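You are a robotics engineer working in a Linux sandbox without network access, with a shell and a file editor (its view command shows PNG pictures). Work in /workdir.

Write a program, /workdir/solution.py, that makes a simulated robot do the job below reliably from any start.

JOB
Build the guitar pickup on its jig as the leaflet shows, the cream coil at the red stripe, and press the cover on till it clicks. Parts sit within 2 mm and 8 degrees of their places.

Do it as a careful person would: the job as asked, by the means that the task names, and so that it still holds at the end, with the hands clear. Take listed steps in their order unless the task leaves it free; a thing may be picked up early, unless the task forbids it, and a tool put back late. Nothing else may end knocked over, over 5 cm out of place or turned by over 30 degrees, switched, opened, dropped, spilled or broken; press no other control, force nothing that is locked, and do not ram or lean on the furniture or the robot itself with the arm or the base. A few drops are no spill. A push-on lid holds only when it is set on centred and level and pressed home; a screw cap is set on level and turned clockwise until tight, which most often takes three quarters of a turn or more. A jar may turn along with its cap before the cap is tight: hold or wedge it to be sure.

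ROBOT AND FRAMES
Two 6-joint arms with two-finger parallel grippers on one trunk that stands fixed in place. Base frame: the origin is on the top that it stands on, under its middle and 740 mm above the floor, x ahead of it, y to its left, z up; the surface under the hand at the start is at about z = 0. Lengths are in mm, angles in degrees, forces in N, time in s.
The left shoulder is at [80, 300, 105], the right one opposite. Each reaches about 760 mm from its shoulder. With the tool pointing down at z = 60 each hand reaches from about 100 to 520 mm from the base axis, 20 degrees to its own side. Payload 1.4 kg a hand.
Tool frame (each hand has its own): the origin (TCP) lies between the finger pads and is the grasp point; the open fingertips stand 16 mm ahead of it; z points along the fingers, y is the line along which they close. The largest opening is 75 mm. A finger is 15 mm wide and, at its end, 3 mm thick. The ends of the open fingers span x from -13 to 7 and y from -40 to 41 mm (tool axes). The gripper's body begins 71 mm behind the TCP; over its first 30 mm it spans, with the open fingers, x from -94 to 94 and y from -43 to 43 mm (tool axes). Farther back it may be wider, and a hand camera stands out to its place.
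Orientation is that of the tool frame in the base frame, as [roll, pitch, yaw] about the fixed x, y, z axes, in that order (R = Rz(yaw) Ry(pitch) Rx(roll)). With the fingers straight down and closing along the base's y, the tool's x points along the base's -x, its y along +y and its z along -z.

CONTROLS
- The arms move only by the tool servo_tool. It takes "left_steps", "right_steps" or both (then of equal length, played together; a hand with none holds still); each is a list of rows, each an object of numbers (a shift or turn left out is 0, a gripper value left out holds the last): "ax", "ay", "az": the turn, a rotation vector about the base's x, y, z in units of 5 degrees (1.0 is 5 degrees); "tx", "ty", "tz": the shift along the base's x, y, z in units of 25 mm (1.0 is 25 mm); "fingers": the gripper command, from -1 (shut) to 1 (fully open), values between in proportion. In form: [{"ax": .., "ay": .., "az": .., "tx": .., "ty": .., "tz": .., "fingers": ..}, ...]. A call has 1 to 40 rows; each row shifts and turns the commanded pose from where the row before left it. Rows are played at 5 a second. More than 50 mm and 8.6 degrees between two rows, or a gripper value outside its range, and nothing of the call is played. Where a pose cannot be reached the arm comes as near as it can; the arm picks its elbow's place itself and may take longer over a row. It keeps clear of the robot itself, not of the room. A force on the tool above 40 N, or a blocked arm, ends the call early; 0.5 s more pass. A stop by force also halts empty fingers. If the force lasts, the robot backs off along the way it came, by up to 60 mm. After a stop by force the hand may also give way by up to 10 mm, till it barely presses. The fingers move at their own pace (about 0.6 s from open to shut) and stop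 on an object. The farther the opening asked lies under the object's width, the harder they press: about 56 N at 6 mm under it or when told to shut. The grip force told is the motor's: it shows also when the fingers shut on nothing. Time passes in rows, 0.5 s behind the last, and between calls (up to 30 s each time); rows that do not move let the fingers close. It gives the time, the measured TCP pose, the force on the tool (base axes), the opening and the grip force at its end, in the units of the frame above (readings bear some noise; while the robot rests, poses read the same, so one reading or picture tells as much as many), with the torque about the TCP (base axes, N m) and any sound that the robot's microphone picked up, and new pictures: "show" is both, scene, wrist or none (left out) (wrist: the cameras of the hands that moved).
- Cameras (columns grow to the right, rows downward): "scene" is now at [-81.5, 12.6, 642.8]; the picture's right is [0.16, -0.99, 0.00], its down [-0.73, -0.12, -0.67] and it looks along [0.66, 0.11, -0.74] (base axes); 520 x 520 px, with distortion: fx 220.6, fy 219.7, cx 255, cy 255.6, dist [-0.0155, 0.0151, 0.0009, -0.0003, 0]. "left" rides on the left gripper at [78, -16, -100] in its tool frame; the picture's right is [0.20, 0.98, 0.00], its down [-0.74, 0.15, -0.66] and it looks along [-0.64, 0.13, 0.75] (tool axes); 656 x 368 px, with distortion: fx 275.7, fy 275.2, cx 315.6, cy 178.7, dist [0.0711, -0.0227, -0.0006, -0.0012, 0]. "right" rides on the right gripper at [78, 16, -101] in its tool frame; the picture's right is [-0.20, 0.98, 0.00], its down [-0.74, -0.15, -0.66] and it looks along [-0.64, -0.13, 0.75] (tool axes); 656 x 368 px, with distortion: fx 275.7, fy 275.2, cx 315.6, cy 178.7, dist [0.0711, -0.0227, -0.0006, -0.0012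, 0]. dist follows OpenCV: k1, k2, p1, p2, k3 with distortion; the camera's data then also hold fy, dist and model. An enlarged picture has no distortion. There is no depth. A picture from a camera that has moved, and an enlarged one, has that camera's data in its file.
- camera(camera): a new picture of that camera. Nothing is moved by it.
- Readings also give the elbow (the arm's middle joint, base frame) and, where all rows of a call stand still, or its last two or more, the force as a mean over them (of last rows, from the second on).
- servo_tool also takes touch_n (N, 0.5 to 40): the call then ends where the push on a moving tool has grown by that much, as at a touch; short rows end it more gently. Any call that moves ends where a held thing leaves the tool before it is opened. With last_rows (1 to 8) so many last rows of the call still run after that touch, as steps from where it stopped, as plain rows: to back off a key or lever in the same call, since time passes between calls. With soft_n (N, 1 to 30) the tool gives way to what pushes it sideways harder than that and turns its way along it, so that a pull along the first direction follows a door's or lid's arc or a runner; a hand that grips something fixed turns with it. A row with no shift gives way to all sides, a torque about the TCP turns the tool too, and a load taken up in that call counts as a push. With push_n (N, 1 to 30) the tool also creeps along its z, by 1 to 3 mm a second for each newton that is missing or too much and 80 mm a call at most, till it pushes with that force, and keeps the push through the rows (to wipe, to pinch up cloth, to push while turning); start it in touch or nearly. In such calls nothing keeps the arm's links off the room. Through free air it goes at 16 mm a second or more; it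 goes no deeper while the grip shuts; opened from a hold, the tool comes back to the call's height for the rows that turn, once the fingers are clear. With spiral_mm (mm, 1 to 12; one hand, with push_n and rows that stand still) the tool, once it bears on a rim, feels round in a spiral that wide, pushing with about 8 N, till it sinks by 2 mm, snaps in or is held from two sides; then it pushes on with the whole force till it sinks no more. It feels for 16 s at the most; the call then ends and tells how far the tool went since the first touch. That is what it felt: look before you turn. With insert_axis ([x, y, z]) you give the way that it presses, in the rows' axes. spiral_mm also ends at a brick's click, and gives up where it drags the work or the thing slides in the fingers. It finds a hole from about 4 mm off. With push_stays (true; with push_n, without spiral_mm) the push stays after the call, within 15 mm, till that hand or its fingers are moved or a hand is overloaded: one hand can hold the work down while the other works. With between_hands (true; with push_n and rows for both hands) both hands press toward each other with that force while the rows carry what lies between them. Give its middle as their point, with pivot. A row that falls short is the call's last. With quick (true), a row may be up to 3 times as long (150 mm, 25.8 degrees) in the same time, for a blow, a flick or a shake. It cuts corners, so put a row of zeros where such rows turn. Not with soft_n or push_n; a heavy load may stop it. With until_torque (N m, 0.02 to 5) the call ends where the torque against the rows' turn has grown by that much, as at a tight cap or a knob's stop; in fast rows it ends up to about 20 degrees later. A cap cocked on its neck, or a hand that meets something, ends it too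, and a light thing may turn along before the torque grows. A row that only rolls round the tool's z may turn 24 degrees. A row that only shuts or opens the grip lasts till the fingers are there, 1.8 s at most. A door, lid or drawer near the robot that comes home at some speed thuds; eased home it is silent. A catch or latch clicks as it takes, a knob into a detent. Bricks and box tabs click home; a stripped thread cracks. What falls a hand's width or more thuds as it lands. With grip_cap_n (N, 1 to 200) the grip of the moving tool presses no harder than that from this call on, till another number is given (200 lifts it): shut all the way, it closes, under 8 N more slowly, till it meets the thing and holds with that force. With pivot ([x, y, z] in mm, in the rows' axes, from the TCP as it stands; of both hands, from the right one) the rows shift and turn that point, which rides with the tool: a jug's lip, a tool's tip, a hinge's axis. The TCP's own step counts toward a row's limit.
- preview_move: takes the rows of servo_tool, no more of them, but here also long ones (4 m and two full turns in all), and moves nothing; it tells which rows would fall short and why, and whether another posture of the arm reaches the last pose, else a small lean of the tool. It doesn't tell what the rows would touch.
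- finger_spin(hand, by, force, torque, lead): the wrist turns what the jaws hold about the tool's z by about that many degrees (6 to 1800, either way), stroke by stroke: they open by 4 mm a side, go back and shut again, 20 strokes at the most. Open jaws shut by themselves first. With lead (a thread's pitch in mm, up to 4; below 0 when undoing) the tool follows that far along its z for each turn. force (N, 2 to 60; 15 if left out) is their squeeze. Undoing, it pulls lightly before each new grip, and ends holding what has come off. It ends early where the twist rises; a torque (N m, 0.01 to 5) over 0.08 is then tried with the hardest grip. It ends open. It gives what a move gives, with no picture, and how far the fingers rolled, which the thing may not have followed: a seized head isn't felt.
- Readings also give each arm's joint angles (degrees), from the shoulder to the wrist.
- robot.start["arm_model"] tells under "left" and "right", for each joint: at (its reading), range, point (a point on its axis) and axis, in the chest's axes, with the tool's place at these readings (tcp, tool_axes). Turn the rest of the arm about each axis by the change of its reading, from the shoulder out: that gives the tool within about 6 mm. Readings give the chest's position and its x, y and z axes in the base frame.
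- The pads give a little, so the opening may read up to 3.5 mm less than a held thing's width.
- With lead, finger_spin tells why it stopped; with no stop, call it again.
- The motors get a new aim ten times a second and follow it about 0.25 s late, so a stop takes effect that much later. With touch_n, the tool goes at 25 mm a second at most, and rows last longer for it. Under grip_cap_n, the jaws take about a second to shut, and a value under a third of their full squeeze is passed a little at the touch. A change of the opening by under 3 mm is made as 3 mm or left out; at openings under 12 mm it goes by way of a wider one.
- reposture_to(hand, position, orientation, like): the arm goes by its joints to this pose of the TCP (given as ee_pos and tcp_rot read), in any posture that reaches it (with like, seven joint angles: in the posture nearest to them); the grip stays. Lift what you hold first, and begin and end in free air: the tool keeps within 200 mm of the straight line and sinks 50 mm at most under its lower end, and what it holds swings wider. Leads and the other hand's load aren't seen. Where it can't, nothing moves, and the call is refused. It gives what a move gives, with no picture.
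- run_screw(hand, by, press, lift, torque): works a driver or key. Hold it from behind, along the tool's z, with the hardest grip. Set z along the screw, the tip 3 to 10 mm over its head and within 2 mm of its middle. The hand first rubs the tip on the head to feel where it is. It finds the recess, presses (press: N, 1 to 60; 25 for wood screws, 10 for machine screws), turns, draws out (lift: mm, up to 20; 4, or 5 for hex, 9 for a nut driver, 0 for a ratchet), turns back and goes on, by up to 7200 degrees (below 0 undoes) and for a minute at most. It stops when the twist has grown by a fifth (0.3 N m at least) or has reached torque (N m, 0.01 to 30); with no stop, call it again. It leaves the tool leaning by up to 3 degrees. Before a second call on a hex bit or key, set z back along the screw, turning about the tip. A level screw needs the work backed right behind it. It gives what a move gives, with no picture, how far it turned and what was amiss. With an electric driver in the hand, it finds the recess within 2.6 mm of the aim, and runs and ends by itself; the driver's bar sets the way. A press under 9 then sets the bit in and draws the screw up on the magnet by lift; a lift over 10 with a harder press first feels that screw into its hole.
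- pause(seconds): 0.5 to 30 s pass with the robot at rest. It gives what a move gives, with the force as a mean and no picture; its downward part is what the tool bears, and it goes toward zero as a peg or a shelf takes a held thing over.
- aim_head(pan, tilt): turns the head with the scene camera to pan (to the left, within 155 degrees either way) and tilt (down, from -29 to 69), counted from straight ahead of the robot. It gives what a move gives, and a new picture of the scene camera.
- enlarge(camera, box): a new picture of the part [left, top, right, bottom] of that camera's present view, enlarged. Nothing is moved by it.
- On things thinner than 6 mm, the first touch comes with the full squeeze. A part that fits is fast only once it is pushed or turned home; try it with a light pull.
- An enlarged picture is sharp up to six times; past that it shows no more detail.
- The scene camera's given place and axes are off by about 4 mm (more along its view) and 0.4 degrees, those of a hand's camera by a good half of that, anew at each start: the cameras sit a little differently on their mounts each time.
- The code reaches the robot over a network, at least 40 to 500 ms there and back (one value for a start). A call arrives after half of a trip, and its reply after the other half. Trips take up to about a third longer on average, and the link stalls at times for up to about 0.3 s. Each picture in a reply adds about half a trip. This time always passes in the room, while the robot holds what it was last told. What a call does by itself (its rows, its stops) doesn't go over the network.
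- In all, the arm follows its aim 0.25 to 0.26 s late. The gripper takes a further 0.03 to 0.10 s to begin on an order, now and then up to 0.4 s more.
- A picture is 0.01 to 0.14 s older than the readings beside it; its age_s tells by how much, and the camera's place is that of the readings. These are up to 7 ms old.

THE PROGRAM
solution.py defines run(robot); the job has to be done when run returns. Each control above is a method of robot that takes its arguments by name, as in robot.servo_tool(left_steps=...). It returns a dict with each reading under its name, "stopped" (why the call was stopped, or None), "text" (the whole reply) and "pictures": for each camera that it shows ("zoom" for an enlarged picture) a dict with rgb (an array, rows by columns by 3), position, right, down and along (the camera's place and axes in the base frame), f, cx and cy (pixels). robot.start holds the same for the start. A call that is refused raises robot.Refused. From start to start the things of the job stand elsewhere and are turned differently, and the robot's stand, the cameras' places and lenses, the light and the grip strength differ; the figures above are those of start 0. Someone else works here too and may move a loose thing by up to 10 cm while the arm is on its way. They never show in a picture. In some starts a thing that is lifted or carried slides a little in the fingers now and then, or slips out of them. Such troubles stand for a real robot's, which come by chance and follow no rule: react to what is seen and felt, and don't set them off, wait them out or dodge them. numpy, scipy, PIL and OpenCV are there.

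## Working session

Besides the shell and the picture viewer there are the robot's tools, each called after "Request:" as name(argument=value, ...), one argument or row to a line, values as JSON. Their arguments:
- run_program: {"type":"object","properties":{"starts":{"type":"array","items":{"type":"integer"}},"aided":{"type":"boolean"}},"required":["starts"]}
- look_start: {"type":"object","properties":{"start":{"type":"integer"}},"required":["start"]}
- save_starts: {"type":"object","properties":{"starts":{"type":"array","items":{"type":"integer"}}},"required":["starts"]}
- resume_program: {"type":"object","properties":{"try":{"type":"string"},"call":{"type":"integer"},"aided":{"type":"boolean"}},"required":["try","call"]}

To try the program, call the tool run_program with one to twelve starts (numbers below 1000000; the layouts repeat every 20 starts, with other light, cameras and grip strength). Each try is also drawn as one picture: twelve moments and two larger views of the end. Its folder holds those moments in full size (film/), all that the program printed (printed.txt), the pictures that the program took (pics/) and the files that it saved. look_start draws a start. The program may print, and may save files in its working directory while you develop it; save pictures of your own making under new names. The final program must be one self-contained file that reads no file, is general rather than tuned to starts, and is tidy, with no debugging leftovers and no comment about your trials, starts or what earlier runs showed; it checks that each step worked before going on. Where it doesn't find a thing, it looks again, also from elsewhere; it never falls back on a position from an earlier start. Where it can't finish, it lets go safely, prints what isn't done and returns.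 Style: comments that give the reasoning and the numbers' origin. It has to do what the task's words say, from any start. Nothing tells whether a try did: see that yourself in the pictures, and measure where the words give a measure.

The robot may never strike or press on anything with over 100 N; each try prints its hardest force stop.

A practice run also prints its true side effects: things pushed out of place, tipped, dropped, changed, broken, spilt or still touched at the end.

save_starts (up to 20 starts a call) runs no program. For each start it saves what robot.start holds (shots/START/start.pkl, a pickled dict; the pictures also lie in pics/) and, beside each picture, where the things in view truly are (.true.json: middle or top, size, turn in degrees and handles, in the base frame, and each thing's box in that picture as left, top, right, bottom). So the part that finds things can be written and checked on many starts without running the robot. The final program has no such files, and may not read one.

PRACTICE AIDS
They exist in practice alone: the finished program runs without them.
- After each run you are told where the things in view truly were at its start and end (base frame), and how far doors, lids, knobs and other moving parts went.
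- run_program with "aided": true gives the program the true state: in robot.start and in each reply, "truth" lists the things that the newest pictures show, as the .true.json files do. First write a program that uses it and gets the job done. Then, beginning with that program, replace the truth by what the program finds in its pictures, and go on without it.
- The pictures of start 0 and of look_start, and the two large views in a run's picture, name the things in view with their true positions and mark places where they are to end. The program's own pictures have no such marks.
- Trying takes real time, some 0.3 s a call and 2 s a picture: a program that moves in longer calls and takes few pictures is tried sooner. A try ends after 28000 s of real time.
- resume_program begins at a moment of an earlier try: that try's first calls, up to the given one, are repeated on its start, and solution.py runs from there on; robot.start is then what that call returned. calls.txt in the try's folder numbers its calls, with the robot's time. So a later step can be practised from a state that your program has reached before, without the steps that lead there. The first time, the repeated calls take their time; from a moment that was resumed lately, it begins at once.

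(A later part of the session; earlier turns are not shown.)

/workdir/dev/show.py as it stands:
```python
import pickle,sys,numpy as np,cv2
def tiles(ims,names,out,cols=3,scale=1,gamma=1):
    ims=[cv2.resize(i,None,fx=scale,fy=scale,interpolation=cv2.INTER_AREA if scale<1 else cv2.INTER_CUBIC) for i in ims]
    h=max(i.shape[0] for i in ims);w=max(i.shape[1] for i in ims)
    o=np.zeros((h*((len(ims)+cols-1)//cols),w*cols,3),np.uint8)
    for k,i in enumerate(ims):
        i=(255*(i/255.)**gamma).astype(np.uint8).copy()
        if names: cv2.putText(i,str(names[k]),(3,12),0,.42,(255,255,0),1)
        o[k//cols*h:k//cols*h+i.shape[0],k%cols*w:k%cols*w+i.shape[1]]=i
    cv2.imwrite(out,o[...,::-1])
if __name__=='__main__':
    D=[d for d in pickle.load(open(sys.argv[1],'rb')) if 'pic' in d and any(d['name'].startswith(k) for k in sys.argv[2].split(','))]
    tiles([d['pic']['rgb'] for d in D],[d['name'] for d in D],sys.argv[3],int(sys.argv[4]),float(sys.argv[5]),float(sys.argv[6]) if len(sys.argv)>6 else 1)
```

```bash
cd /workdir; ls -la . dev dev/src; wc -l dev/src/*.py dev/*.py; cat solution.py; cat dev/lib.py
```

```text
.:
total 48
drwxr-xr-x  7 agent agent 4096 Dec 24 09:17 .
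drwxr-xr-x 22 root  root  4096 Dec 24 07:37 ..
drwxr-xr-x  4 agent agent 4096 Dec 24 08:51 dev
-rwxr-xr-x  1 agent agent  237 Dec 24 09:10 lg.sh
-rw-r--r--  1 agent agent  338 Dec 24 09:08 ov.py
drwxr-xr-x  2 agent agent 4096 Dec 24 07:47 pics
drwxr-xr-x 48 agent agent 4096 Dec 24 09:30 runs
drwxr-xr-x 22 agent agent 4096 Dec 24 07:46 shots
-rw-r--r--  1 agent agent  712 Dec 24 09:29 solution.py
drwxr-xr-x  3 agent agent 4096 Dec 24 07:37 start0
-rw-r--r--  1 agent agent  716 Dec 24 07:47 tile.py

dev:
total 76
drwxr-xr-x 4 agent agent  4096 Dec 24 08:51 .
drwxr-xr-x 7 agent agent  4096 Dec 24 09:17 ..
drwxr-xr-x 2 agent agent  4096 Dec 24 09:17 __pycache__
-rw-r--r-- 1 agent agent  1025 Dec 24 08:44 an1.py
-rw-r--r-- 1 agent agent  1212 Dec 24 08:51 an2.py
-rw-r--r-- 1 agent agent   804 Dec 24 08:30 f1.py
-rw-r--r-- 1 agent agent  1061 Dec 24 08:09 k0.py
-rw-r--r-- 1 agent agent  3904 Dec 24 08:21 kin0.py
-rw-r--r-- 1 agent agent  3754 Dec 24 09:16 lib.py
-rw-r--r-- 1 agent agent   959 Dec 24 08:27 m0.py
-rw-r--r-- 1 agent agent 10604 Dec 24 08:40 old_view.py
-rw-r--r-- 1 agent agent  8661 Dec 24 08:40 par.py
-rw-r--r-- 1 agent agent   689 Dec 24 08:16 plot.py
-rw-r--r-- 1 agent agent   916 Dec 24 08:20 show.py
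drwxr-xr-x 2 agent agent  4096 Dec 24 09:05 src

dev/src:
total 84
drwxr-xr-x 2 agent agent  4096 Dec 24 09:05 .
drwxr-xr-x 4 agent agent  4096 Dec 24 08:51 ..
-rw-r--r-- 1 agent agent  7461 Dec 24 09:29 a_geom.py
-rw-r--r-- 1 agent agent  5031 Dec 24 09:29 b_parts.py
-rw-r--r-- 1 agent agent 18485 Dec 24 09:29 c_view.py
-rw-r--r-- 1 agent agent 10837 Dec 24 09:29 d_arm.py
-rw-r--r-- 1 agent agent  4436 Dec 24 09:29 e_things.py
-rw-r--r-- 1 agent agent  7334 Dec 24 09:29 f_plan.py
-rw-r--r-- 1 agent agent 12207 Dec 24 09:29 h_job.py
  213 dev/src/a_geom.py
  114 dev/src/b_parts.py
  349 dev/src/c_view.py
  202 dev/src/d_arm.py
   85 dev/src/e_things.py
  148 dev/src/f_plan.py
  255 dev/src/h_job.py
   17 dev/an1.py
   16 dev/an2.py
   17 dev/f1.py
   21 dev/k0.py
   73 dev/kin0.py
   61 dev/lib.py
   13 dev/m0.py
  214 dev/old_view.py
  158 dev/par.py
   12 dev/plot.py
   13 dev/show.py
 1981 total
import sys; sys.path.insert(0,'/workdir/dev')
from lib import *
def run(robot):
    robot=Counting(robot)
    job=Job(robot);job.things=from_truth(0,(300,80));seats=leaflet(job.things[0])
    for a in job.arms:
        a.resync();a.calibrate()
    for k,seat in enumerate(seats):
        log('==',k,seat.name,'call',robot.n,'t',robot.t);save((job,seats),f's{k}.pkl',robot)
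        part=[t for t in job.things if t.kind is seat.kind and t.colour==seat.colour and not any(s.part is t for s in seats)][0]
        try:
            grip=job.pick(part,seat.goals());job.place(grip,seat)
        except Trouble as e: log('TROUBLE',e);break
    log('== end call',robot.n,'t',robot.t);save((job,seats),f'send.pkl',robot)
import glob,os,pickle,json,time,sys
_d=os.path.dirname(os.path.abspath(__file__))
for _f in sorted(glob.glob(_d+'/src/*.py')): exec(compile(open(_f).read(),_f,'exec'))
np.set_printoptions(precision=2,suppress=True,linewidth=170)
sys.path.insert(0,_d)
from show import tiles
def loadpic(f):
    p=json.load(open(f[:-4]+'.json'));p['rgb']=cv2.imread(f)[...,::-1];return p
def draw(view,bodies,screens=(),up=1,gamma=.75,im=None):
    if im is None:
        im=cv2.resize(view.rgb,None,fx=up,fy=up,interpolation=cv2.INTER_CUBIC);im=(255*(im/255.)**gamma).astype(np.uint8)
    C=[(0,255,0),(255,0,255),(0,255,255),(255,255,0),(255,80,0),(80,120,255)]
    for k,b in enumerate(bodies):
        rows,uv,n=seen_edges(view,b,screens,most=3000)
        for u,v in np.round((uv+.5)*up-.5).astype(int): im[v,u]=C[k%6]; im[v,min(u+1,im.shape[1]-1)]=C[k%6]
    return im
def rd(S,h): return pose(Rotation.from_euler('xyz',S[h+'_tcp_rot'],degrees=True).as_matrix(),S[h+'_ee_pos'])
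_log=[None,0]
def log(*a):
    if _log[0] is None: _log[0]=open('log.txt','w')
    print(*a,file=_log[0],flush=True)
def shares(fit): return ' '.join('%s %.2f/%d'%(nm(b),fit.share[b],n) for b,n in fit.count.items() if n>=1)
def nm(b): return [k for k,v in globals().items() if isinstance(v,Kind) and v is getattr(b,'kind',0)][0].lower() if hasattr(b,'kind') else 'finger'
def freeze(job,*rest):
    import io;f=io.BytesIO();save((job,)+rest,f,job.robot);return f.getvalue()
def snap(view,bodies,screens,state=None,fit=None):
    if not os.environ.get('NOSNAP'):
        os.makedirs('o',exist_ok=True);_log[1]+=1
        cv2.imwrite('o/%03d.jpg'%_log[1],draw(view,bodies,screens)[...,::-1],[1,92]);log('      snap',_log[1])
        if state and (view.f<350 or sum(fit.share[b]*n for b,n in fit.count.items())<.5*sum(fit.count.values())) and len(glob.glob('o/*.pkl'))<70: open('o/%03d.pkl'%_log[1],'wb').write(state)
def from_truth(start,jig_xy):
    L=json.load(open(glob.glob(f'/workdir/runs/00[34]_start{start}/truth.json')[0]));out=[Thing(JIG,at(*jig_xy,0,-90),steady=True),Thing(POLE_BOARD,at(jig_xy[0]+5,jig_xy[1]-205,0,-90),steady=True)]
    for t in L:
        n=t['name'];c=t['centre']
        for key,kind in (('baseplate',BASEPLATE),('magnet',MAGNET),('spacer',SPACER),('bobbin',BOBBIN),('cover',COVER),('pole',POLE),('coil parts',COIL_BOARD)):
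            if key in n:
                T=at(*c,t['yaw'])
                if kind is POLE and t['tilt']>80: T=T@pose(turn([0,90,0]));T[2,3]=14.4 if c[2]>8 else 2.4
                if kind is COIL_BOARD: T[2,3]=0
                if kind is BOBBIN: T[2,3]=17.5 if c[2]>12 else 5.5
                out.append(Thing(kind,T,n.split()[0] if kind in(BOBBIN,POLE) else None,kind is COIL_BOARD))
    return out
class Counting:
    def __init__(s,r): s.r=r;s.n=0;s.start=r.start;s.Refused=r.Refused;s.t=0
    def __getattr__(s,k):
        def f(**a):
            s.n+=1;r=getattr(s.r,k)(**a);s.t=r.get('t',s.t);s.last=r;return r
        return f
def _named():
    d={k:v for k,v in globals().items() if isinstance(v,(Kind,))}
    d.update({k+'.shape':v.shape for k,v in list(d.items())});d.update({'F%d'%k:f for k,f in enumerate(FINGERS)});d['PALM']=PALM;return d
def save(obj,f,robot):
    ids={id(v):k for k,v in _named().items()};ids[id(robot)]='robot'
    P=pickle.Pickler(open(f,'wb') if isinstance(f,str) else f);P.persistent_id=lambda o:ids.get(id(o));P.dump(obj)
def load(f,robot=None):
    d=_named();d['robot']=robot
    U=pickle.Unpickler(open(f,'rb'));U.persistent_load=lambda k:d[k];return U.load()

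def _vget(s): return {k:v for k,v in s.__dict__.items() if k not in('image','maps')}
def _vset(s,d): s.__dict__.update(d);s.image=cv2.GaussianBlur(s.rgb.astype(np.float32),(0,0),.7)
View.__getstate__=_vget;View.__setstate__=_vset
```

```bash
cd /workdir; cat dev/src/a_geom.py dev/src/b_parts.py
```

```text
import itertools
from collections import defaultdict

import cv2
import numpy as np
from scipy.linalg import block_diag
from scipy.spatial.transform import Rotation

EX, EY, EZ = np.eye(3)


# ---------------------------------------------------------------- poses (4 x 4, mm and degrees)

def turn(w):
    """Rotation matrix of a rotation vector given in degrees."""
    return cv2.Rodrigues(np.radians(np.asarray(w, float)))[0]


def turn_of(R):
    return Rotation.from_matrix(R).as_rotvec(degrees=True)


def pose(R=None, p=(0, 0, 0)):
    T = np.eye(4)
    if R is not None:
        T[:3, :3] = R
    T[:3, 3] = p
    return T


def at(x=0.0, y=0.0, z=0.0, yaw=0.0):
    return pose(turn([0, 0, yaw]), (x, y, z))


def inv(T):
    return pose(T[:3, :3].T, -T[:3, :3].T @ T[:3, 3])


def carry(T, X):
    return np.asarray(X, float) @ T[:3, :3].T + T[:3, 3]


def nudged(T, d):
    """T shifted by d[:3] and turned about its own origin by d[3:], in the parent's axes."""
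    return pose(turn(d[3:]) @ T[:3, :3], T[:3, 3] + d[:3])


def offset(A, B):
    """The nudge that takes pose B to pose A."""
    return np.r_[A[:3, 3] - B[:3, 3], turn_of(A[:3, :3] @ B[:3, :3].T)]


def norm(v):
    return np.sqrt(np.square(v).sum(-1))


def cross(a, b):
    return a[..., [1, 2, 0]] * b[..., [2, 0, 1]] - a[..., [2, 0, 1]] * b[..., [1, 2, 0]]


def unit(v):
    v = np.asarray(v, float)
    return v / np.maximum(norm(v)[..., None], 1e-12)


def soft(x, none, full):
    return np.clip((x - none) / (full - none), 0, 1)


def angle(u, v):
    return float(np.degrees(np.arccos(np.clip(unit(u) @ unit(v), -1, 1))))


def raised(T, by):
    return pose(T[:3, :3], T[:3, 3] + by * EZ)


def both(R):
    """The rotation R for the shift and the turn of a nudge at once."""
    return block_diag(R, R)


def yaw_of(T):
    return float(np.degrees(np.arctan2(T[1, 0], T[0, 0])))


# ---------------------------------------------------------------- shapes

def rect(length, width, z, r=0.0, x=0.0, y=0.0, n=5):
    """Level outline of a rectangle with corners of radius r, anticlockwise."""
    out = []
    for k, (sx, sy) in enumerate(((1, 1), (-1, 1), (-1, -1), (1, -1))):
        for a in np.radians(90 * k + (np.linspace(0, 90, n) if r else np.zeros(1))):
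            out.append((x + sx * (length / 2 - r) + r * np.cos(a), y + sy * (width / 2 - r) + r * np.sin(a), z))
    return np.array(out)


def circle(r, z, x=0.0, y=0.0, n=20):
    a = np.arange(n) * 2 * np.pi / n
    return np.c_[x + r * np.cos(a), y + r * np.sin(a), np.full(n, z)]


def stadium(length, width, z, n=13):
    a = np.radians(np.linspace(-90, 90, n))
    half = np.c_[(length - width) / 2 + width / 2 * np.cos(a), width / 2 * np.sin(a), np.full(n, z)]
    return np.r_[half, half * [-1, -1, 1]]


class Shape:
    """Convex solids (which hide things and are kept clear of) and points along visible edges.

    An edge point has its place, its direction, the normals of the two faces that meet there, a
    weight, whether the edge is smooth (it then shows only as part of the outline) and the edge's number.
    A patch is a point on a face with the colour that it has."""

    def __init__(self, step):
        self.step, self.solids, self.balls, self.radius = step, [], np.zeros((0, 4)), 0.0
        self.edges, self.corners, self.patches = np.zeros((0, 15)), np.zeros((0, 3)), np.zeros((0, 4))

    def _edge(self, a, b, n1, n2, weight, smooth):
        length = norm(b - a)
        n = max(1, int(length / self.step + 0.47))
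        X = a + (np.arange(n)[:, None] + 0.5) / n * (b - a)
        rest = np.r_[unit(b - a), n1, n2, weight * min(1.0, length / self.step), smooth, len(self.edges)]
        self.edges = np.r_[self.edges, np.c_[X, np.tile(rest, (n, 1))]]

    def body(self, *rings, weight=1.0, solid=True, skip=()):
        """A convex body through level outlines, lowest first; rings in skip show no edge."""
        n = len(rings[0])
        sides = []
        for lo, hi in zip(rings, rings[1:]):
            sides.append(unit(cross(np.roll(hi, -1, 0) - lo, hi - np.roll(lo, -1, 0))))
        faces = [np.tile(-EZ, (n, 1))] + sides + [np.tile(EZ, (n, 1))]
        for k, ring in enumerate(rings if weight else ()):
            for i in range(n):
                if k not in skip:
                    n1, n2 = faces[k][i], faces[k + 1][i]
                    self._edge(ring[i], ring[(i + 1) % n], n1, n2, weight, n1 @ n2 > 0.9)
                if k and norm(ring[i] - rings[k - 1][i]) > 1.75:
                    n1, n2 = faces[k][i - 1], faces[k][i]
                    self._edge(rings[k - 1][i], ring[i], n1, n2, weight, n1 @ n2 > 0.8)
        V = np.vstack(rings)
        self.corners = np.r_[self.corners, V]
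        self.radius = float(norm(self.corners).max())
        if solid:
            A = np.vstack(sides + [-EZ, EZ])
            self.solids.append((A, (A @ V.T).max(1), V))
            self.balls = np.r_[self.balls, [[*(V.max(0) + V.min(0)) / 2, norm(np.ptp(V, axis=0)) / 2]]]
        return self

    def block(self, length, width, z0, z1, x=0.0, y=0.0, **how):
        return self.body(rect(length, width, z0, x=x, y=y), rect(length, width, z1, x=x, y=y), **how)

    def line(self, a, b, normal, weight=1.0):
        self._edge(a, b, normal, normal, weight, False)

    def mark(self, ring, normal=EZ, weight=1.0):
        """A closed line on a face: a hole's rim or a painted patch."""
        for a, b in zip(ring, np.roll(ring, -1, 0)):
            self.line(a, b, normal, weight)
        return self

    def paint(self, ring, colour):
        """Patches of that colour along a closed line."""
        for a, b in zip(ring, np.roll(ring, -1, 0)):
            X = np.linspace(a, b, int(norm(b - a) / (1.5 * self.step)) + 1, endpoint=False)
            self.patches = np.r_[self.patches, np.c_[X + 0.1 * EZ, np.full(len(X), colour)]]
        return self

    def gap(self, X):
        """Distance of points from the solids, below 0 inside (too small off edges and corners)."""
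        return np.min([(X @ A.T - b).max(1) for A, b, _ in self.solids], axis=0)

    def hides(self, eye, X, margin):
        """Which points lie behind a solid, as seen from the eye; the solids are grown by margin."""
        D = X - eye
        hidden = np.zeros(len(X), bool)
        middles = self.balls[:, :3] - eye
        grazed = norm(middles) ** 2 - (unit(D) @ middles.T) ** 2 < (self.balls[:, 3] + 2 + margin) ** 2
        for k in np.flatnonzero(grazed.any(0)):
            A, b, near = *self.solids[k][:2], grazed[:, k] & ~hidden
            rate = D[near] @ A.T
            rate[np.abs(rate) < 1e-9] = 1e-9
            t = (b + margin - A @ eye) / rate
            hidden[near] = np.where(rate < 0, t, 0).max(1) < np.where(rate > 0, t, 1).min(1).clip(None, 1)
        return hidden


class Body:
    """Something with a pose T. It may ride on a carrier; link is then its pose on that."""

    def __init__(self, link, shape=None, carrier=None):
        self.link, self.shape, self.carrier = link, shape, carrier

    @property
    def T(self):
        return self.link if self.carrier is None else self.carrier.T @ self.link

    @T.setter
    def T(self, T):
        self.link = T if self.carrier is None else inv(self.carrier.T) @ T

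    @property
    def p(self):
        return self.T[:3, 3]

    def ride(self, carrier):
        T = self.T
        self.carrier = carrier
        self.T = T

    def corners(self):
        return carry(self.T, self.shape.corners)
# ---------------------------------------------------------------- the parts
# All sizes were measured by fitting these models to close pictures taken from several sides.
# x runs along a part's length and z up; the jig's red stripe is on its -y side.

SIGNS = (1, -1)
CORNERS = list(itertools.product(SIGNS, SIGNS))
GREY, WOOD, GREEN, RED = range(8, 12)   # a view's colour maps come after its eight edge maps


def jig_shape():
    s = Shape(2.0)
    s.body(rect(124, 75.4, 2), rect(124, 75.4, 13), rect(122.6, 74, 13.65), skip=(0,), weight=0.4)
    s.block(104, 51.8, 13.65, 21.7)
    s.body(rect(64.6, 29.5, 21.7), rect(64.6, 29.5, 30.7), rect(62.5, 27.4, 32))
    s.mark(rect(90, 8.3, 13.75, y=-31.75), weight=0.5)
    s.paint(rect(85, 3, 13.65, y=-31.75), RED).paint(rect(99, 47, 21.7), WOOD)
    s.paint(rect(112, 55, 13.65, y=2.5)[[0, 1, 2, 1, 0, 3]], GREY)
    for k in SIGNS:
        s.body(*(circle(r, z, 39 * k, n=12) for r, z in ((1.3, 21.7), (1.3, 26), (0.4, 28.1))))
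    return s


def board_shape():
    s = Shape(3.0).block(189, 169, 0, BOARD_TOP, skip=(0,), weight=0.3).mark(rect(180, 160, BOARD_TOP))
    s.paint(rect(174, 154, BOARD_TOP), GREEN).paint(rect(184.5, 164.5, BOARD_TOP), WOOD)
    return s.paint(rect(199, 179, 0), GREY)


def coil_board_shape():
    s = board_shape()
    for length, width, top, x, y in ((54, 20, 27.6, -40, 45), (36, 8, 20, 45, 45),
                                     (30, 8.6, 20, 45, -5), (30, 8.6, 20, 45, -50)):
        s.block(length, width, BOARD_TOP, top, x, y, skip=(0,))
    return s


def pole_board_shape():
    s = board_shape()
    s.body(rect(164, 72, BOARD_TOP, 3.3, y=-35.5), rect(164, 72, 20.1, 3.3, y=-35.5))
    s.paint(rect(158, 66, 20.1, y=-35.5), WOOD).paint(rect(170, 78, BOARD_TOP, y=-35.5), GREEN)
    for k, side in itertools.product(range(6), SIGNS):
        s.mark(circle(2.68, 20.1, 26 * (k - 2.5), -35.5 + 20 * side, 8), weight=3)
    return s


def baseplate_shape():
    """The origin is on the plate's upper face."""
    s = Shape(1.2).block(68, 36.1, -1.2, 0)
    ear = np.array([(32.8, -6), (41, -6), (42.4, -5.4), (43, -4), (43, 4), (42.4, 5.4), (41, 6), (32.8, 6)])

    def stud(length, width, taper, x, y):
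        s.body(rect(length, width, 0, x=x, y=y), rect(length - taper, width - taper, 2.1, x=x, y=y), weight=0.4)

    for k in SIGNS:
        s.block(48, 1.2, 0, 1.9, y=17.45 * k, skip=(0,), weight=0.6)
        s.block(60, 1, -4.9, -1.2, y=17.5 * k, skip=(1,), weight=0.6)
        s.block(1.2, 12, -10.8, -1.2, x=33.4 * k, skip=(1,))
        s.body(*(np.c_[k * ear, np.full(8, z)] for z in (-10.8, -9.6)))
        s.mark(circle(1.65, -9.6, 39 * k, n=12), weight=2)
        stud(2.15, 8.2, 1.3, 30.4 * k, 0)
    for a, b in CORNERS:
        s.body(*(circle(r, z, 20 * a, 9 * b, 12) for r, z in ((1.1, 0), (1.1, 8.7), (0.33, 10.75))), weight=1.5)
        stud(3.7, 5.7, 1.9, 10 * a, 9.4 * b)
        stud(2.35, 3.5, 1.3, 29.5 * a, 14.75 * b)
    return s


def bobbin_shape():
    s = Shape(1.2)
    s.body(stadium(66.7, 17.3, 4.05), stadium(66.7, 17.3, 5.52))
    s.body(stadium(66.7, 17.3, -5.52), stadium(66.7, 17.3, -4.05))
    s.body(stadium(65.5, 16.1, -4.05), stadium(65.5, 16.1, 4.05), weight=0.4)
    for side in SIGNS:
        for x in HOLES:
            s.mark(circle(2.54, 5.52 * side, x, n=14), side * EZ)
        for k in SIGNS:
            s.mark(circle(1.33, 5.52 * side, 20 * k, n=8), side * EZ)
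    return s


def cover_shape():
    """A frame: its outline gives the edges, its four walls and its rim are the solids."""
    h = 9.77
    s = Shape(1.5).body(rect(71, 39, -h, 2.1), rect(71, 39, h, 2.1), solid=False)
    s.mark(rect(63, 32, h, 6, n=7))
    foot = rect(69, 37, -h)
    for a, b in zip(foot, np.roll(foot, -1, 0)):
        s.line(a, b, cross(EZ, unit(b - a)), weight=0.5)
    for k in SIGNS:
        s.block(69, 1, -h, h, y=19 * k, weight=0).block(1, 37, -h, h, x=35 * k, weight=0)
        s.block(69, 3.5, h - 0.8, h, y=17.75 * k, weight=0).block(4, 37, h - 0.8, h, x=33.5 * k, weight=0)
    return s


def pole_shape():
    return Shape(0.7).body(*(circle(r, z) for r, z in ((1.8, -9), (2.38, -8.38), (2.38, 8.38), (1.8, 9))))


def finger_shape(side):
    """In tool axes with the grip shut: a wedge whose edge is straight on the camera's side."""
    def ring(back, thick):
        far = FINGER_EDGE - 11 - 0.92 * min(back, 36.5)
        return rect(FINGER_EDGE - far, thick - 0.4, TIP - back, x=(FINGER_EDGE + far) / 2, y=side * (thick + 0.4) / 2)
    s = Shape(1.0).body(ring(27.3, 8.15), ring(1, 3.35), ring(0, 2.6), skip=(0, 1))
    s.body(ring(36.5, 11.7), ring(27.3, 8.15), skip=(0, 1))
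    return s.body(ring(87, 28), ring(36.5, 11.7), weight=0)


BOARD_TOP = 12.0
HOLES = 10.0 * (np.arange(6) - 2.5)
TIP = 16.0            # the fingertips, along the tool's z
FINGER_EDGE = 5.5     # the fingers' straight edge, along the tool's x
FINGERS = [finger_shape(side) for side in SIGNS]
PALM = Shape(1.0).block(100, 190, -110, -66, x=-44, weight=0)   # the gripper's body, as far as it hides things
```

```bash
cd /workdir; cat dev/src/c_view.py
```

```text
# ---------------------------------------------------------------- pictures

class View(Body):
    """A picture without distortion. Its pose is the camera's: x right, y down, z ahead."""

    def __init__(self, picture):
        self.f, self.c = picture["f"], np.array([picture["cx"], picture["cy"]], float)
        rgb = np.ascontiguousarray(picture["rgb"], np.uint8)
        if picture.get("dist") is not None:
            K = np.array([[self.f, 0, self.c[0]], [0, picture["fy"], self.c[1]], [0, 0, 1]])
            square = K.copy()
            square[1, 1] = self.f
            maps = cv2.initUndistortRectifyMap(K, np.asarray(picture["dist"], float), None, square,
                                               rgb.shape[1::-1], cv2.CV_32FC1)
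            rgb = cv2.remap(rgb, *maps, cv2.INTER_CUBIC, borderMode=cv2.BORDER_REPLICATE)
        self.rgb = rgb
        self.size = np.array(rgb.shape[1::-1])
        self.image = cv2.GaussianBlur(rgb.astype(np.float32), (0, 0), 0.7)
        axes = np.array([picture["right"], picture["down"], picture["along"]], float).T
        self.told = pose(Rotation.from_matrix(axes).as_matrix(), picture["position"])
        super().__init__(self.told)

    def pixel(self, X):
        Y = carry(inv(self.T), X)
        return self.c + self.f * Y[..., :2] / np.maximum(Y[..., 2:], 1.0)

    def ray(self, uv):
        d = (np.asarray(uv, float) - self.c) / self.f
        return np.concatenate([d, np.ones_like(d[..., :1])], -1) @ self.T[:3, :3].T

    def on_level(self, uv, z):
        d = self.ray(uv)
        return self.T[:3, 3] + d * ((z - self.T[2, 3]) / d[..., 2])[..., None]

    def holds(self, uv, border=3):
        return np.all((uv >= border) & (uv < self.size - border), axis=-1)

    def sees(self, X, border=3):
        return self.holds(self.pixel(X), border) & ((X - self.p) @ self.T[:3, 2] > 30)

    def scale(self, X):
        """Pixels to the millimetre at that place."""
        return self.f / max(1.0, (X - self.T[:3, 3]) @ self.T[:3, 2])

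    def shows(self, body):
        """Whether any of the body may lie in the picture."""
        depth = (body.p - self.p) @ self.T[:3, 2]
        r = 1.5 * body.shape.radius
        return depth > -r and (depth < r or self.holds(self.pixel(body.p), -r * self.f / (depth - r / 2)))

    def box(self, X, least):
        """A box of the picture's own shape round these points, at least that wide."""
        uv = np.array([[0, 0], self.size]) if X is None else self.pixel(X).clip(0, self.size)
        share = min(1.0, max(least / self.size[0], *((np.ptp(uv, axis=0) + 8) / self.size)))
        corner = ((uv.min(0) + uv.max(0) - share * self.size) / 2).clip(0, (1 - share) * self.size)
        return [int(v) for v in np.r_[corner, corner + share * self.size]]

    def colours(self, uv, image=None):
        uv = np.asarray(uv, np.float32)
        flat = uv.reshape(-1, 2)
        pad = np.zeros((-len(flat) % 512, 2), np.float32)
        out = cv2.remap(self.image if image is None else image, np.r_[flat, pad].reshape(-1, 512, 2), None,
                        cv2.INTER_LINEAR, borderMode=cv2.BORDER_REPLICATE)
        return out.reshape(len(flat) + len(pad), -1)[:len(flat)].reshape(uv.shape[:-1] + (-1,))

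    def cover(self, bodies, shrink=1):
        """Which pixels these bodies take up."""
        mask = np.zeros(np.round(self.size[::-1] / shrink).astype(int), np.uint8)
        for body in bodies:
            for _, _, corners in body.shape.solids:
                uv = ((self.pixel(carry(body.T, corners)) + 0.5) / shrink - 0.5).clip(-9999, 9999)
                cv2.fillConvexPoly(mask, cv2.convexHull(np.round(uv).astype(np.int32)), 1)
        return mask

    def maps(self, shrink, blind=()):
        """Twelve maps from 0 to 1: how clearly an edge crosses each of eight directions, and the four
        colours. Where the blind bodies hide the view they tell nothing either way."""
        small = cv2.resize(self.image, None, fx=1 / shrink, fy=1 / shrink, interpolation=cv2.INTER_AREA)
        light = cv2.GaussianBlur(small, (0, 0), 1.5).mean(2) + DARK
        gx, gy = (cv2.Sobel(small, cv2.CV_32F, k, 1 - k) / 8 for k in (1, 0))
        xx, xy, yy = (cv2.GaussianBlur((a * b).mean(2), (0, 0), 0.6) / light ** 2
                      for a, b in ((gx, gx), (gx, gy), (gy, gy)))
        out = []
        for a in np.arange(8) * np.pi / 8:
            across = float(np.cos(2 * a)) * (xx - yy) + float(2 * np.sin(2 * a)) * xy
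            out.append(np.maximum(across, 0) / (xx + yy + CLEAR_EDGE ** 2))
        out = np.array(out + colour_shares(small), np.float32)
        out[:, cv2.dilate(self.cover(blind, shrink), np.ones((3, 3))) > 0] = UNSEEN
        return out


def tints(rgb):
    """(redness, yellowness): log ratios of red to green and of green to blue, which shadows leave alone."""
    c = np.log(rgb + 4.0)
    return c[..., 0] - c[..., 1], c[..., 1] - c[..., 2]


def colour_shares(rgb):
    """Grey has the tints (0.08, 0.07), wood (0.3, 0.45), the mats (-0.45, 0.3), the stripe (1.1, 0.15);
    the cameras' casts shift them by 0.06."""
    a, b = tints(rgb)
    green, red = soft(-a, 0.08, 0.25), soft(a - b, 0.3, 0.55)
    wood = soft(b, 0.2, 0.33) * (1 - green) * (1 - red)
    return [1 - wood - green - red, wood, green, red]


UNSEEN = 0.4         # a map's value where it sees nothing: between a miss and a match
DARK = 30.0          # grey levels added to the brightness that contrast is divided by: shadows are grainy
FAINT_EDGE = 0.008   # contrast per pixel that the grain alone seldom reaches
CLEAR_EDGE = 0.025   # contrast per pixel from which an edge counts in full


def seen_rows(view, body, screens=(), most=500, border=3):
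    """The rows of the body's edge points that the view can show; screens are (body, margin) of what
    may stand in the way."""
    shape, T, E = body.shape, body.T, body.shape.edges
    eye = carry(inv(T), view.p)
    ray = unit(eye - E[:, :3])
    a, b = (ray * E[:, 6:9]).sum(1), (ray * E[:, 9:12]).sum(1)
    rows = np.flatnonzero(np.where(E[:, 13] > 0, a * b < 0, np.maximum(a, b) > 0.1))
    X = carry(T, E[rows, :3])
    rows = rows[view.sees(X, border)]
    if len(rows) > most:
        rows = rows[np.linspace(0, len(rows) - 1, most).astype(int)]
    rows = rows[~shape.hides(eye, E[rows, :3], -0.08)]
    X = carry(T, E[rows, :3])
    keep = ~hidden(view, X, [screen for screen in screens if screen[0] is not body])
    return rows[keep]


def hidden(view, X, screens):
    out = np.zeros(len(X), bool)
    for body, margin in screens if len(X) else ():
        back = inv(body.T)
        out |= body.shape.hides(carry(back, view.p), carry(back, X), margin)
    return out


def projected(view, body, rows):
    """Pixels of these edge points, and their edges' normals in the picture."""
    T, E = body.T, body.shape.edges[rows]
    X = carry(T, E[:, :3])
    uv = view.pixel(X)
    return uv, unit(view.pixel(X + 0.2 * E[:, 3:6] @ T[:3, :3].T) - uv)[:, ::-1] * [1, -1]


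def seen_edges(view, body, screens=(), most=500):
    rows = seen_rows(view, body, screens, most)
    return rows, *projected(view, body, rows)


def edges_near(view, uv, normal, reach):
    """The three best edges within reach pixels along each normal: (distances, clearness 0 to 1)."""
    s = np.arange(-np.ceil(reach) - 2, np.ceil(reach) + 2.1)
    side = normal[:, ::-1] * [1, -1]
    P = uv[:, None, None] + s[None, :, None, None] * normal[:, None, None] \
        + np.array([-1.3, 0, 1.3])[None, None, :, None] * side[:, None, None]
    line = view.colours(P).mean(2)
    slope = norm(line[:, 2:] - line[:, :-2]) / (2 * 3 ** 0.5)
    lo, mid, hi = slope[:, :-2], slope[:, 1:-1], slope[:, 2:]
    contrast = mid / (line[:, 2:-2].mean(2) + DARK)
    clear = np.where((mid >= lo) & (mid > hi) & (contrast > FAINT_EDGE),
                     contrast ** 2 / (contrast ** 2 + CLEAR_EDGE ** 2), 0)
    where = s[2:-2] + 0.5 * (lo - hi) / np.minimum(lo - 2 * mid + hi, -1e-6)
    best = np.argsort(-clear * np.exp(-0.5 * (s[2:-2] / reach) ** 2), axis=1)[:, :3]
    return np.take_along_axis(where, best, 1), np.take_along_axis(clear, best, 1)


def seen_patches(view, body, screens, border=3):
    P = body.shape.patches
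    X = carry(body.T, P[:, :3])
    keep = view.sees(X, border)
    keep[keep] = ~hidden(view, X[keep], [(body, -0.08)] + [screen for screen in screens if screen[0] is not body])
    return X[keep], P[keep, 3].astype(int)


def template(view, bodies, screens, most=150, border=3):
    """What the bodies should look like: (points, the map that each should be high in, weights)."""
    parts = [(np.zeros((0, 3)), np.zeros(0, int), np.zeros(0))]
    for body in bodies:
        rows = seen_rows(view, body, screens, most, border)
        normal = projected(view, body, rows)[1]
        way = np.round(np.arctan2(normal[:, 1], normal[:, 0]) / (np.pi / 8)).astype(int) % 8
        parts.append((carry(body.T, body.shape.edges[rows, :3]), way, body.shape.edges[rows, 12]))
        X, colour = seen_patches(view, body, screens, border)
        parts.append((X, colour, np.ones(len(X))))
    return [np.concatenate(part) for part in zip(*parts)]


def shift_scores(maps, uv, which, weight, reach, shrink):
    """How well (0 to 1) a template fits the maps at each shift up to reach pixels."""
    r = int(np.ceil(reach / shrink))
    total = np.zeros((2 * r + 1, 2 * r + 1), np.float32)
    for k, (u, v), w in zip(which, np.round((uv + 0.5) / shrink - 0.5).astype(int), weight.tolist()):
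        patch = maps[k, max(v - r, 0):max(v + r + 1, 0), max(u - r, 0):max(u + r + 1, 0)]
        total[max(r - v, 0):, max(r - u, 0):][:patch.shape[0], :patch.shape[1]] += w * (patch - UNSEEN)
    return UNSEEN + total / max(weight.sum(), 1e-6)


def peaks(scores, most, least=0.0):
    """(score, column, row) of the highest local maxima."""
    v, u = np.nonzero((scores >= cv2.dilate(scores, np.ones((5, 5)))) & (scores > least))
    return [(float(scores[v[k], u[k]]), u[k], v[k]) for k in np.argsort(-scores[v, u])[:most]]


def spread(shift, tilt, yaw=None, height=None):
    """Covariance of a nudge from its standard deviations."""
    return np.diag(np.square([shift, shift, shift if height is None else height,
                              tilt, tilt, tilt if yaw is None else yaw])).astype(float)


class Fit:
    """Fits the poses of the free bodies to the pictures' edges by Gauss-Newton, and moves them there.

    free gives each body's covariance about the pose that it has in priors, or else has now; it may
    hold a view's carrier. sights are (view, body, screens), and reaches the search widths in pixels,
    one for each round. share and count then tell, for each body, what part of its visible edge the
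    pictures confirm and how much is visible; cov has the free bodies' new covariances."""

    def __init__(self, free, sights, reaches=(6, 4, 2.5, 2), priors=None):
        self.share, self.count, self.cov = defaultdict(float), defaultdict(float), dict(free)
        self.slot = {body: slice(6 * k, 6 * k + 6) for k, body in enumerate(free)}
        priors = {body: body.T for body in free} | (priors or {})
        stiff = block_diag(*(np.linalg.inv(cov) for cov in free.values()))
        for k, reach in enumerate(reaches):
            if k % 3 == 0:
                seen = [seen_rows(*sight) for sight in sights]
            terms = [self._terms(view, body, rows, reach) for (view, body, _), rows in zip(sights, seen)]
            slope, where, clear, weight, shared = (np.concatenate(part) for part in zip(*terms))
            if not len(slope):
                return
            first = np.flatnonzero(shared)
            away = np.concatenate([offset(body.T, priors[body]) for body in free])
            d = np.zeros(len(away))
            for width in (0.7 * reach, 0.5 * reach, 0.35 * reach, 0.35 * reach):
                miss = where - (slope @ d)[:, None]
                liking = clear / (1 + (miss / max(width, 0.6)) ** 2) ** 2
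                pick = liking.argmax(1)[:, None]
                miss, liking = (np.take_along_axis(x, pick, 1)[:, 0] for x in (miss, liking))
                w = weight * liking / max(1.2, width) ** 2
                # The points of one straight edge share an error, which more points do not average out.
                A = np.c_[slope, miss]
                sums = np.add.reduceat(A * w[:, None], first)
                N = (A.T * w) @ A - (sums.T / (np.add.reduceat(w, first) + shared[first] ** -2)) @ sums
                H = N[:-1, :-1] + stiff
                d += np.linalg.solve(H, N[:-1, -1] - stiff @ (away + d))
            for body, slot in self.slot.items():
                body.T = nudged(body.T, d[slot])
        cov = np.linalg.inv(H)
        self.cov = {body: cov[slot, slot] for body, slot in self.slot.items()}
        for (_, body, _), (slope, where, clear, weight, _) in zip(sights, terms):
            hit = np.minimum(1, 2 * clear) * np.exp(-0.5 * ((where - (slope @ d)[:, None]) / 0.8) ** 2)
            self.share[body] += weight @ hit.max(1)
            self.count[body] += weight.sum()
        for body, count in self.count.items():
            self.share[body] /= max(count, 1.0)

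    def _terms(self, view, body, rows, reach):
        """Per edge point: how the nudges move it across its edge, the edges near it, its weight and,
        at each edge's first point, the edge's own error in pixels (0.08 mm, more for a vague edge)."""
        slope, E = np.zeros((len(rows), 6 * len(self.slot))), body.shape.edges[rows]
        if not len(rows):
            return slope, np.zeros((0, 3)), np.zeros((0, 3)), np.zeros(0), np.zeros(0)
        uv, normal = projected(view, body, rows)
        X = carry(body.T, E[:, :3])
        Y = carry(inv(view.T), X)
        g = np.c_[normal, -(normal * Y[:, :2]).sum(1) / Y[:, 2]] * (view.f / Y[:, 2:]) @ view.T[:3, :3].T
        for mover, sign in ((body, 1), (view, -1), (view.carrier, -1)):
            if mover in self.slot:
                slope[:, self.slot[mover]] = sign * np.c_[g, np.radians(cross(X - mover.p, g))]
        shared = np.hypot(0.2, 0.08 / E[:, 12].clip(0.25, 1) * view.f / Y[:, 2]) * (np.diff(E[:, 14], prepend=-1) != 0)
        return slope, *edges_near(view, uv, normal, reach), E[:, 12], shared


def guesses(view, mover, cov, bodies, screens):
    """Poses of the mover, within cov of the present one, at which the bodies roughly fit the picture.

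    A crowd of poses improves by differential evolution, on finer and finer maps."""
    prior, sign, root = mover.T, 1 if mover in bodies else -1, np.linalg.cholesky(cov)
    # What rides with the camera stays in place in the picture, and so is masked there.
    blind = [body for body, _ in screens if view.carrier is body.carrier is not None and body not in bodies]
    screens = [screen for screen in screens if screen[0] not in blind]
    rng = np.random.default_rng(0)
    crowd = np.zeros((1, 6))

    def pixels(Z, X):
        d, back = sign * Z @ root.T, view.T[:3, :3].T
        R = back @ Rotation.from_rotvec(d[:, 3:], degrees=True).as_matrix()
        shift = ((d[:, :3] + prior[:3, 3] - view.p) @ back.T) if sign > 0 else \
            (R @ d[:, :3, None])[..., 0] + back @ (prior[:3, 3] - view.p)
        Y = R.astype(np.float32) @ (X - prior[:3, 3]).T.astype(np.float32) + shift[..., None].astype(np.float32)
        return Y[:, :2] * (view.f / np.maximum(Y[:, 2:], 10)) + view.c[:, None].astype(np.float32)

    X = template(view, bodies, screens, 20)[0]
    reach = 2.5 * np.median(pixels(rng.normal(0, 1.3, (40, 6)), X).std(0).max(0)) if len(X) > 5 else 0
    if reach < 5:
        return [prior]
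    X, which, weight = template(view, bodies, screens, 150, -0.6 * min(reach, 60))
    some = rng.permutation(len(X))[:400]
    X, which, weight = X[some], which[some], (weight[some] / weight[some].sum()).astype(np.float32)
    for shrink in [k for k in (8, 4) if k < reach / 3] + [2]:
        maps = np.pad(view.maps(shrink, blind), ((0, 0), (1, 1), (1, 1)), constant_values=UNSEEN)

        def score(Z):
            u, v = ((pixels(Z, X) + 0.5) / shrink + 1).astype(np.int32).transpose(1, 0, 2)
            found = maps[which, v.clip(0, maps.shape[1] - 1), u.clip(0, maps.shape[2] - 1)]
            return found @ weight - 0.002 * np.square(Z).sum(1)

        crowd = np.r_[crowd[:70], rng.normal(0, 1, (1200, 6)) * rng.uniform(0.5, 1.6, (1200, 1))]
        value = score(crowd)
        order = np.argsort(-value)[:120]
        crowd, value = crowd[order], value[order]
        for _ in range(10):
            a, b, c = rng.integers(len(crowd), size=(3, len(crowd)))
            leaders = crowd[np.argsort(-value)[a // 4]]
            step = rng.uniform(0.2, 0.8, (len(crowd), 1))
            new = crowd + step * (crowd[b] - crowd[c] + (leaders - crowd) * (a % 2)[:, None])
            new_value = score(new)
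            crowd, value = np.where((new_value > value)[:, None], new, crowd), np.maximum(new_value, value)
    order = np.argsort(-value)[:40]
    uv, out = pixels(crowd[order], X), []
    for k in range(len(order)):
        if value[order[k]] > value.max() - 0.05 and all(np.abs(uv[k] - uv[j]).mean() > 3 for j in out):
            out.append(k)
    return [nudged(prior, root @ crowd[order[k]]) for k in out[:3]]


def agreement(view, bodies, screens, fit):
    """How much (0 to 1) of the fitted bodies' edges and colours the picture confirms."""
    hits, count = sum(fit.share[b] * fit.count[b] for b in bodies), sum(fit.count[b] for b in bodies)
    for body in bodies:
        X, colour = seen_patches(view, body, screens)
        if len(X):
            hits += np.array(colour_shares(view.colours(view.pixel(X))))[colour - GREY, np.arange(len(X))].sum()
            count += len(X)
    return hits / max(count, 10)


def seek(view, mover, cov, bodies, screens, others=None):
    """Like Fit for one view, but from as far off as cov allows.

    The mover is the camera, its carrier or the one body; others are further free bodies."""
    priors, sights = {mover: mover.T}, [(view, body, screens) for body in bodies]
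    starts, tried = guesses(view, mover, cov, bodies, screens), []
    for mover.T in starts if len(starts) > 1 else ():
        fit = Fit({mover: cov}, sights, (9, 6, 4, 2.5), priors)
        tried.append((agreement(view, bodies, screens, fit), mover.T))
    mover.T = max(tried, key=lambda t: t[0])[1] if tried else starts[0]
    return Fit({mover: cov} | (others or {}), sights, (4, 2.5, 2) if tried else (8, 5, 3.5, 2.5, 2, 2), priors)
```

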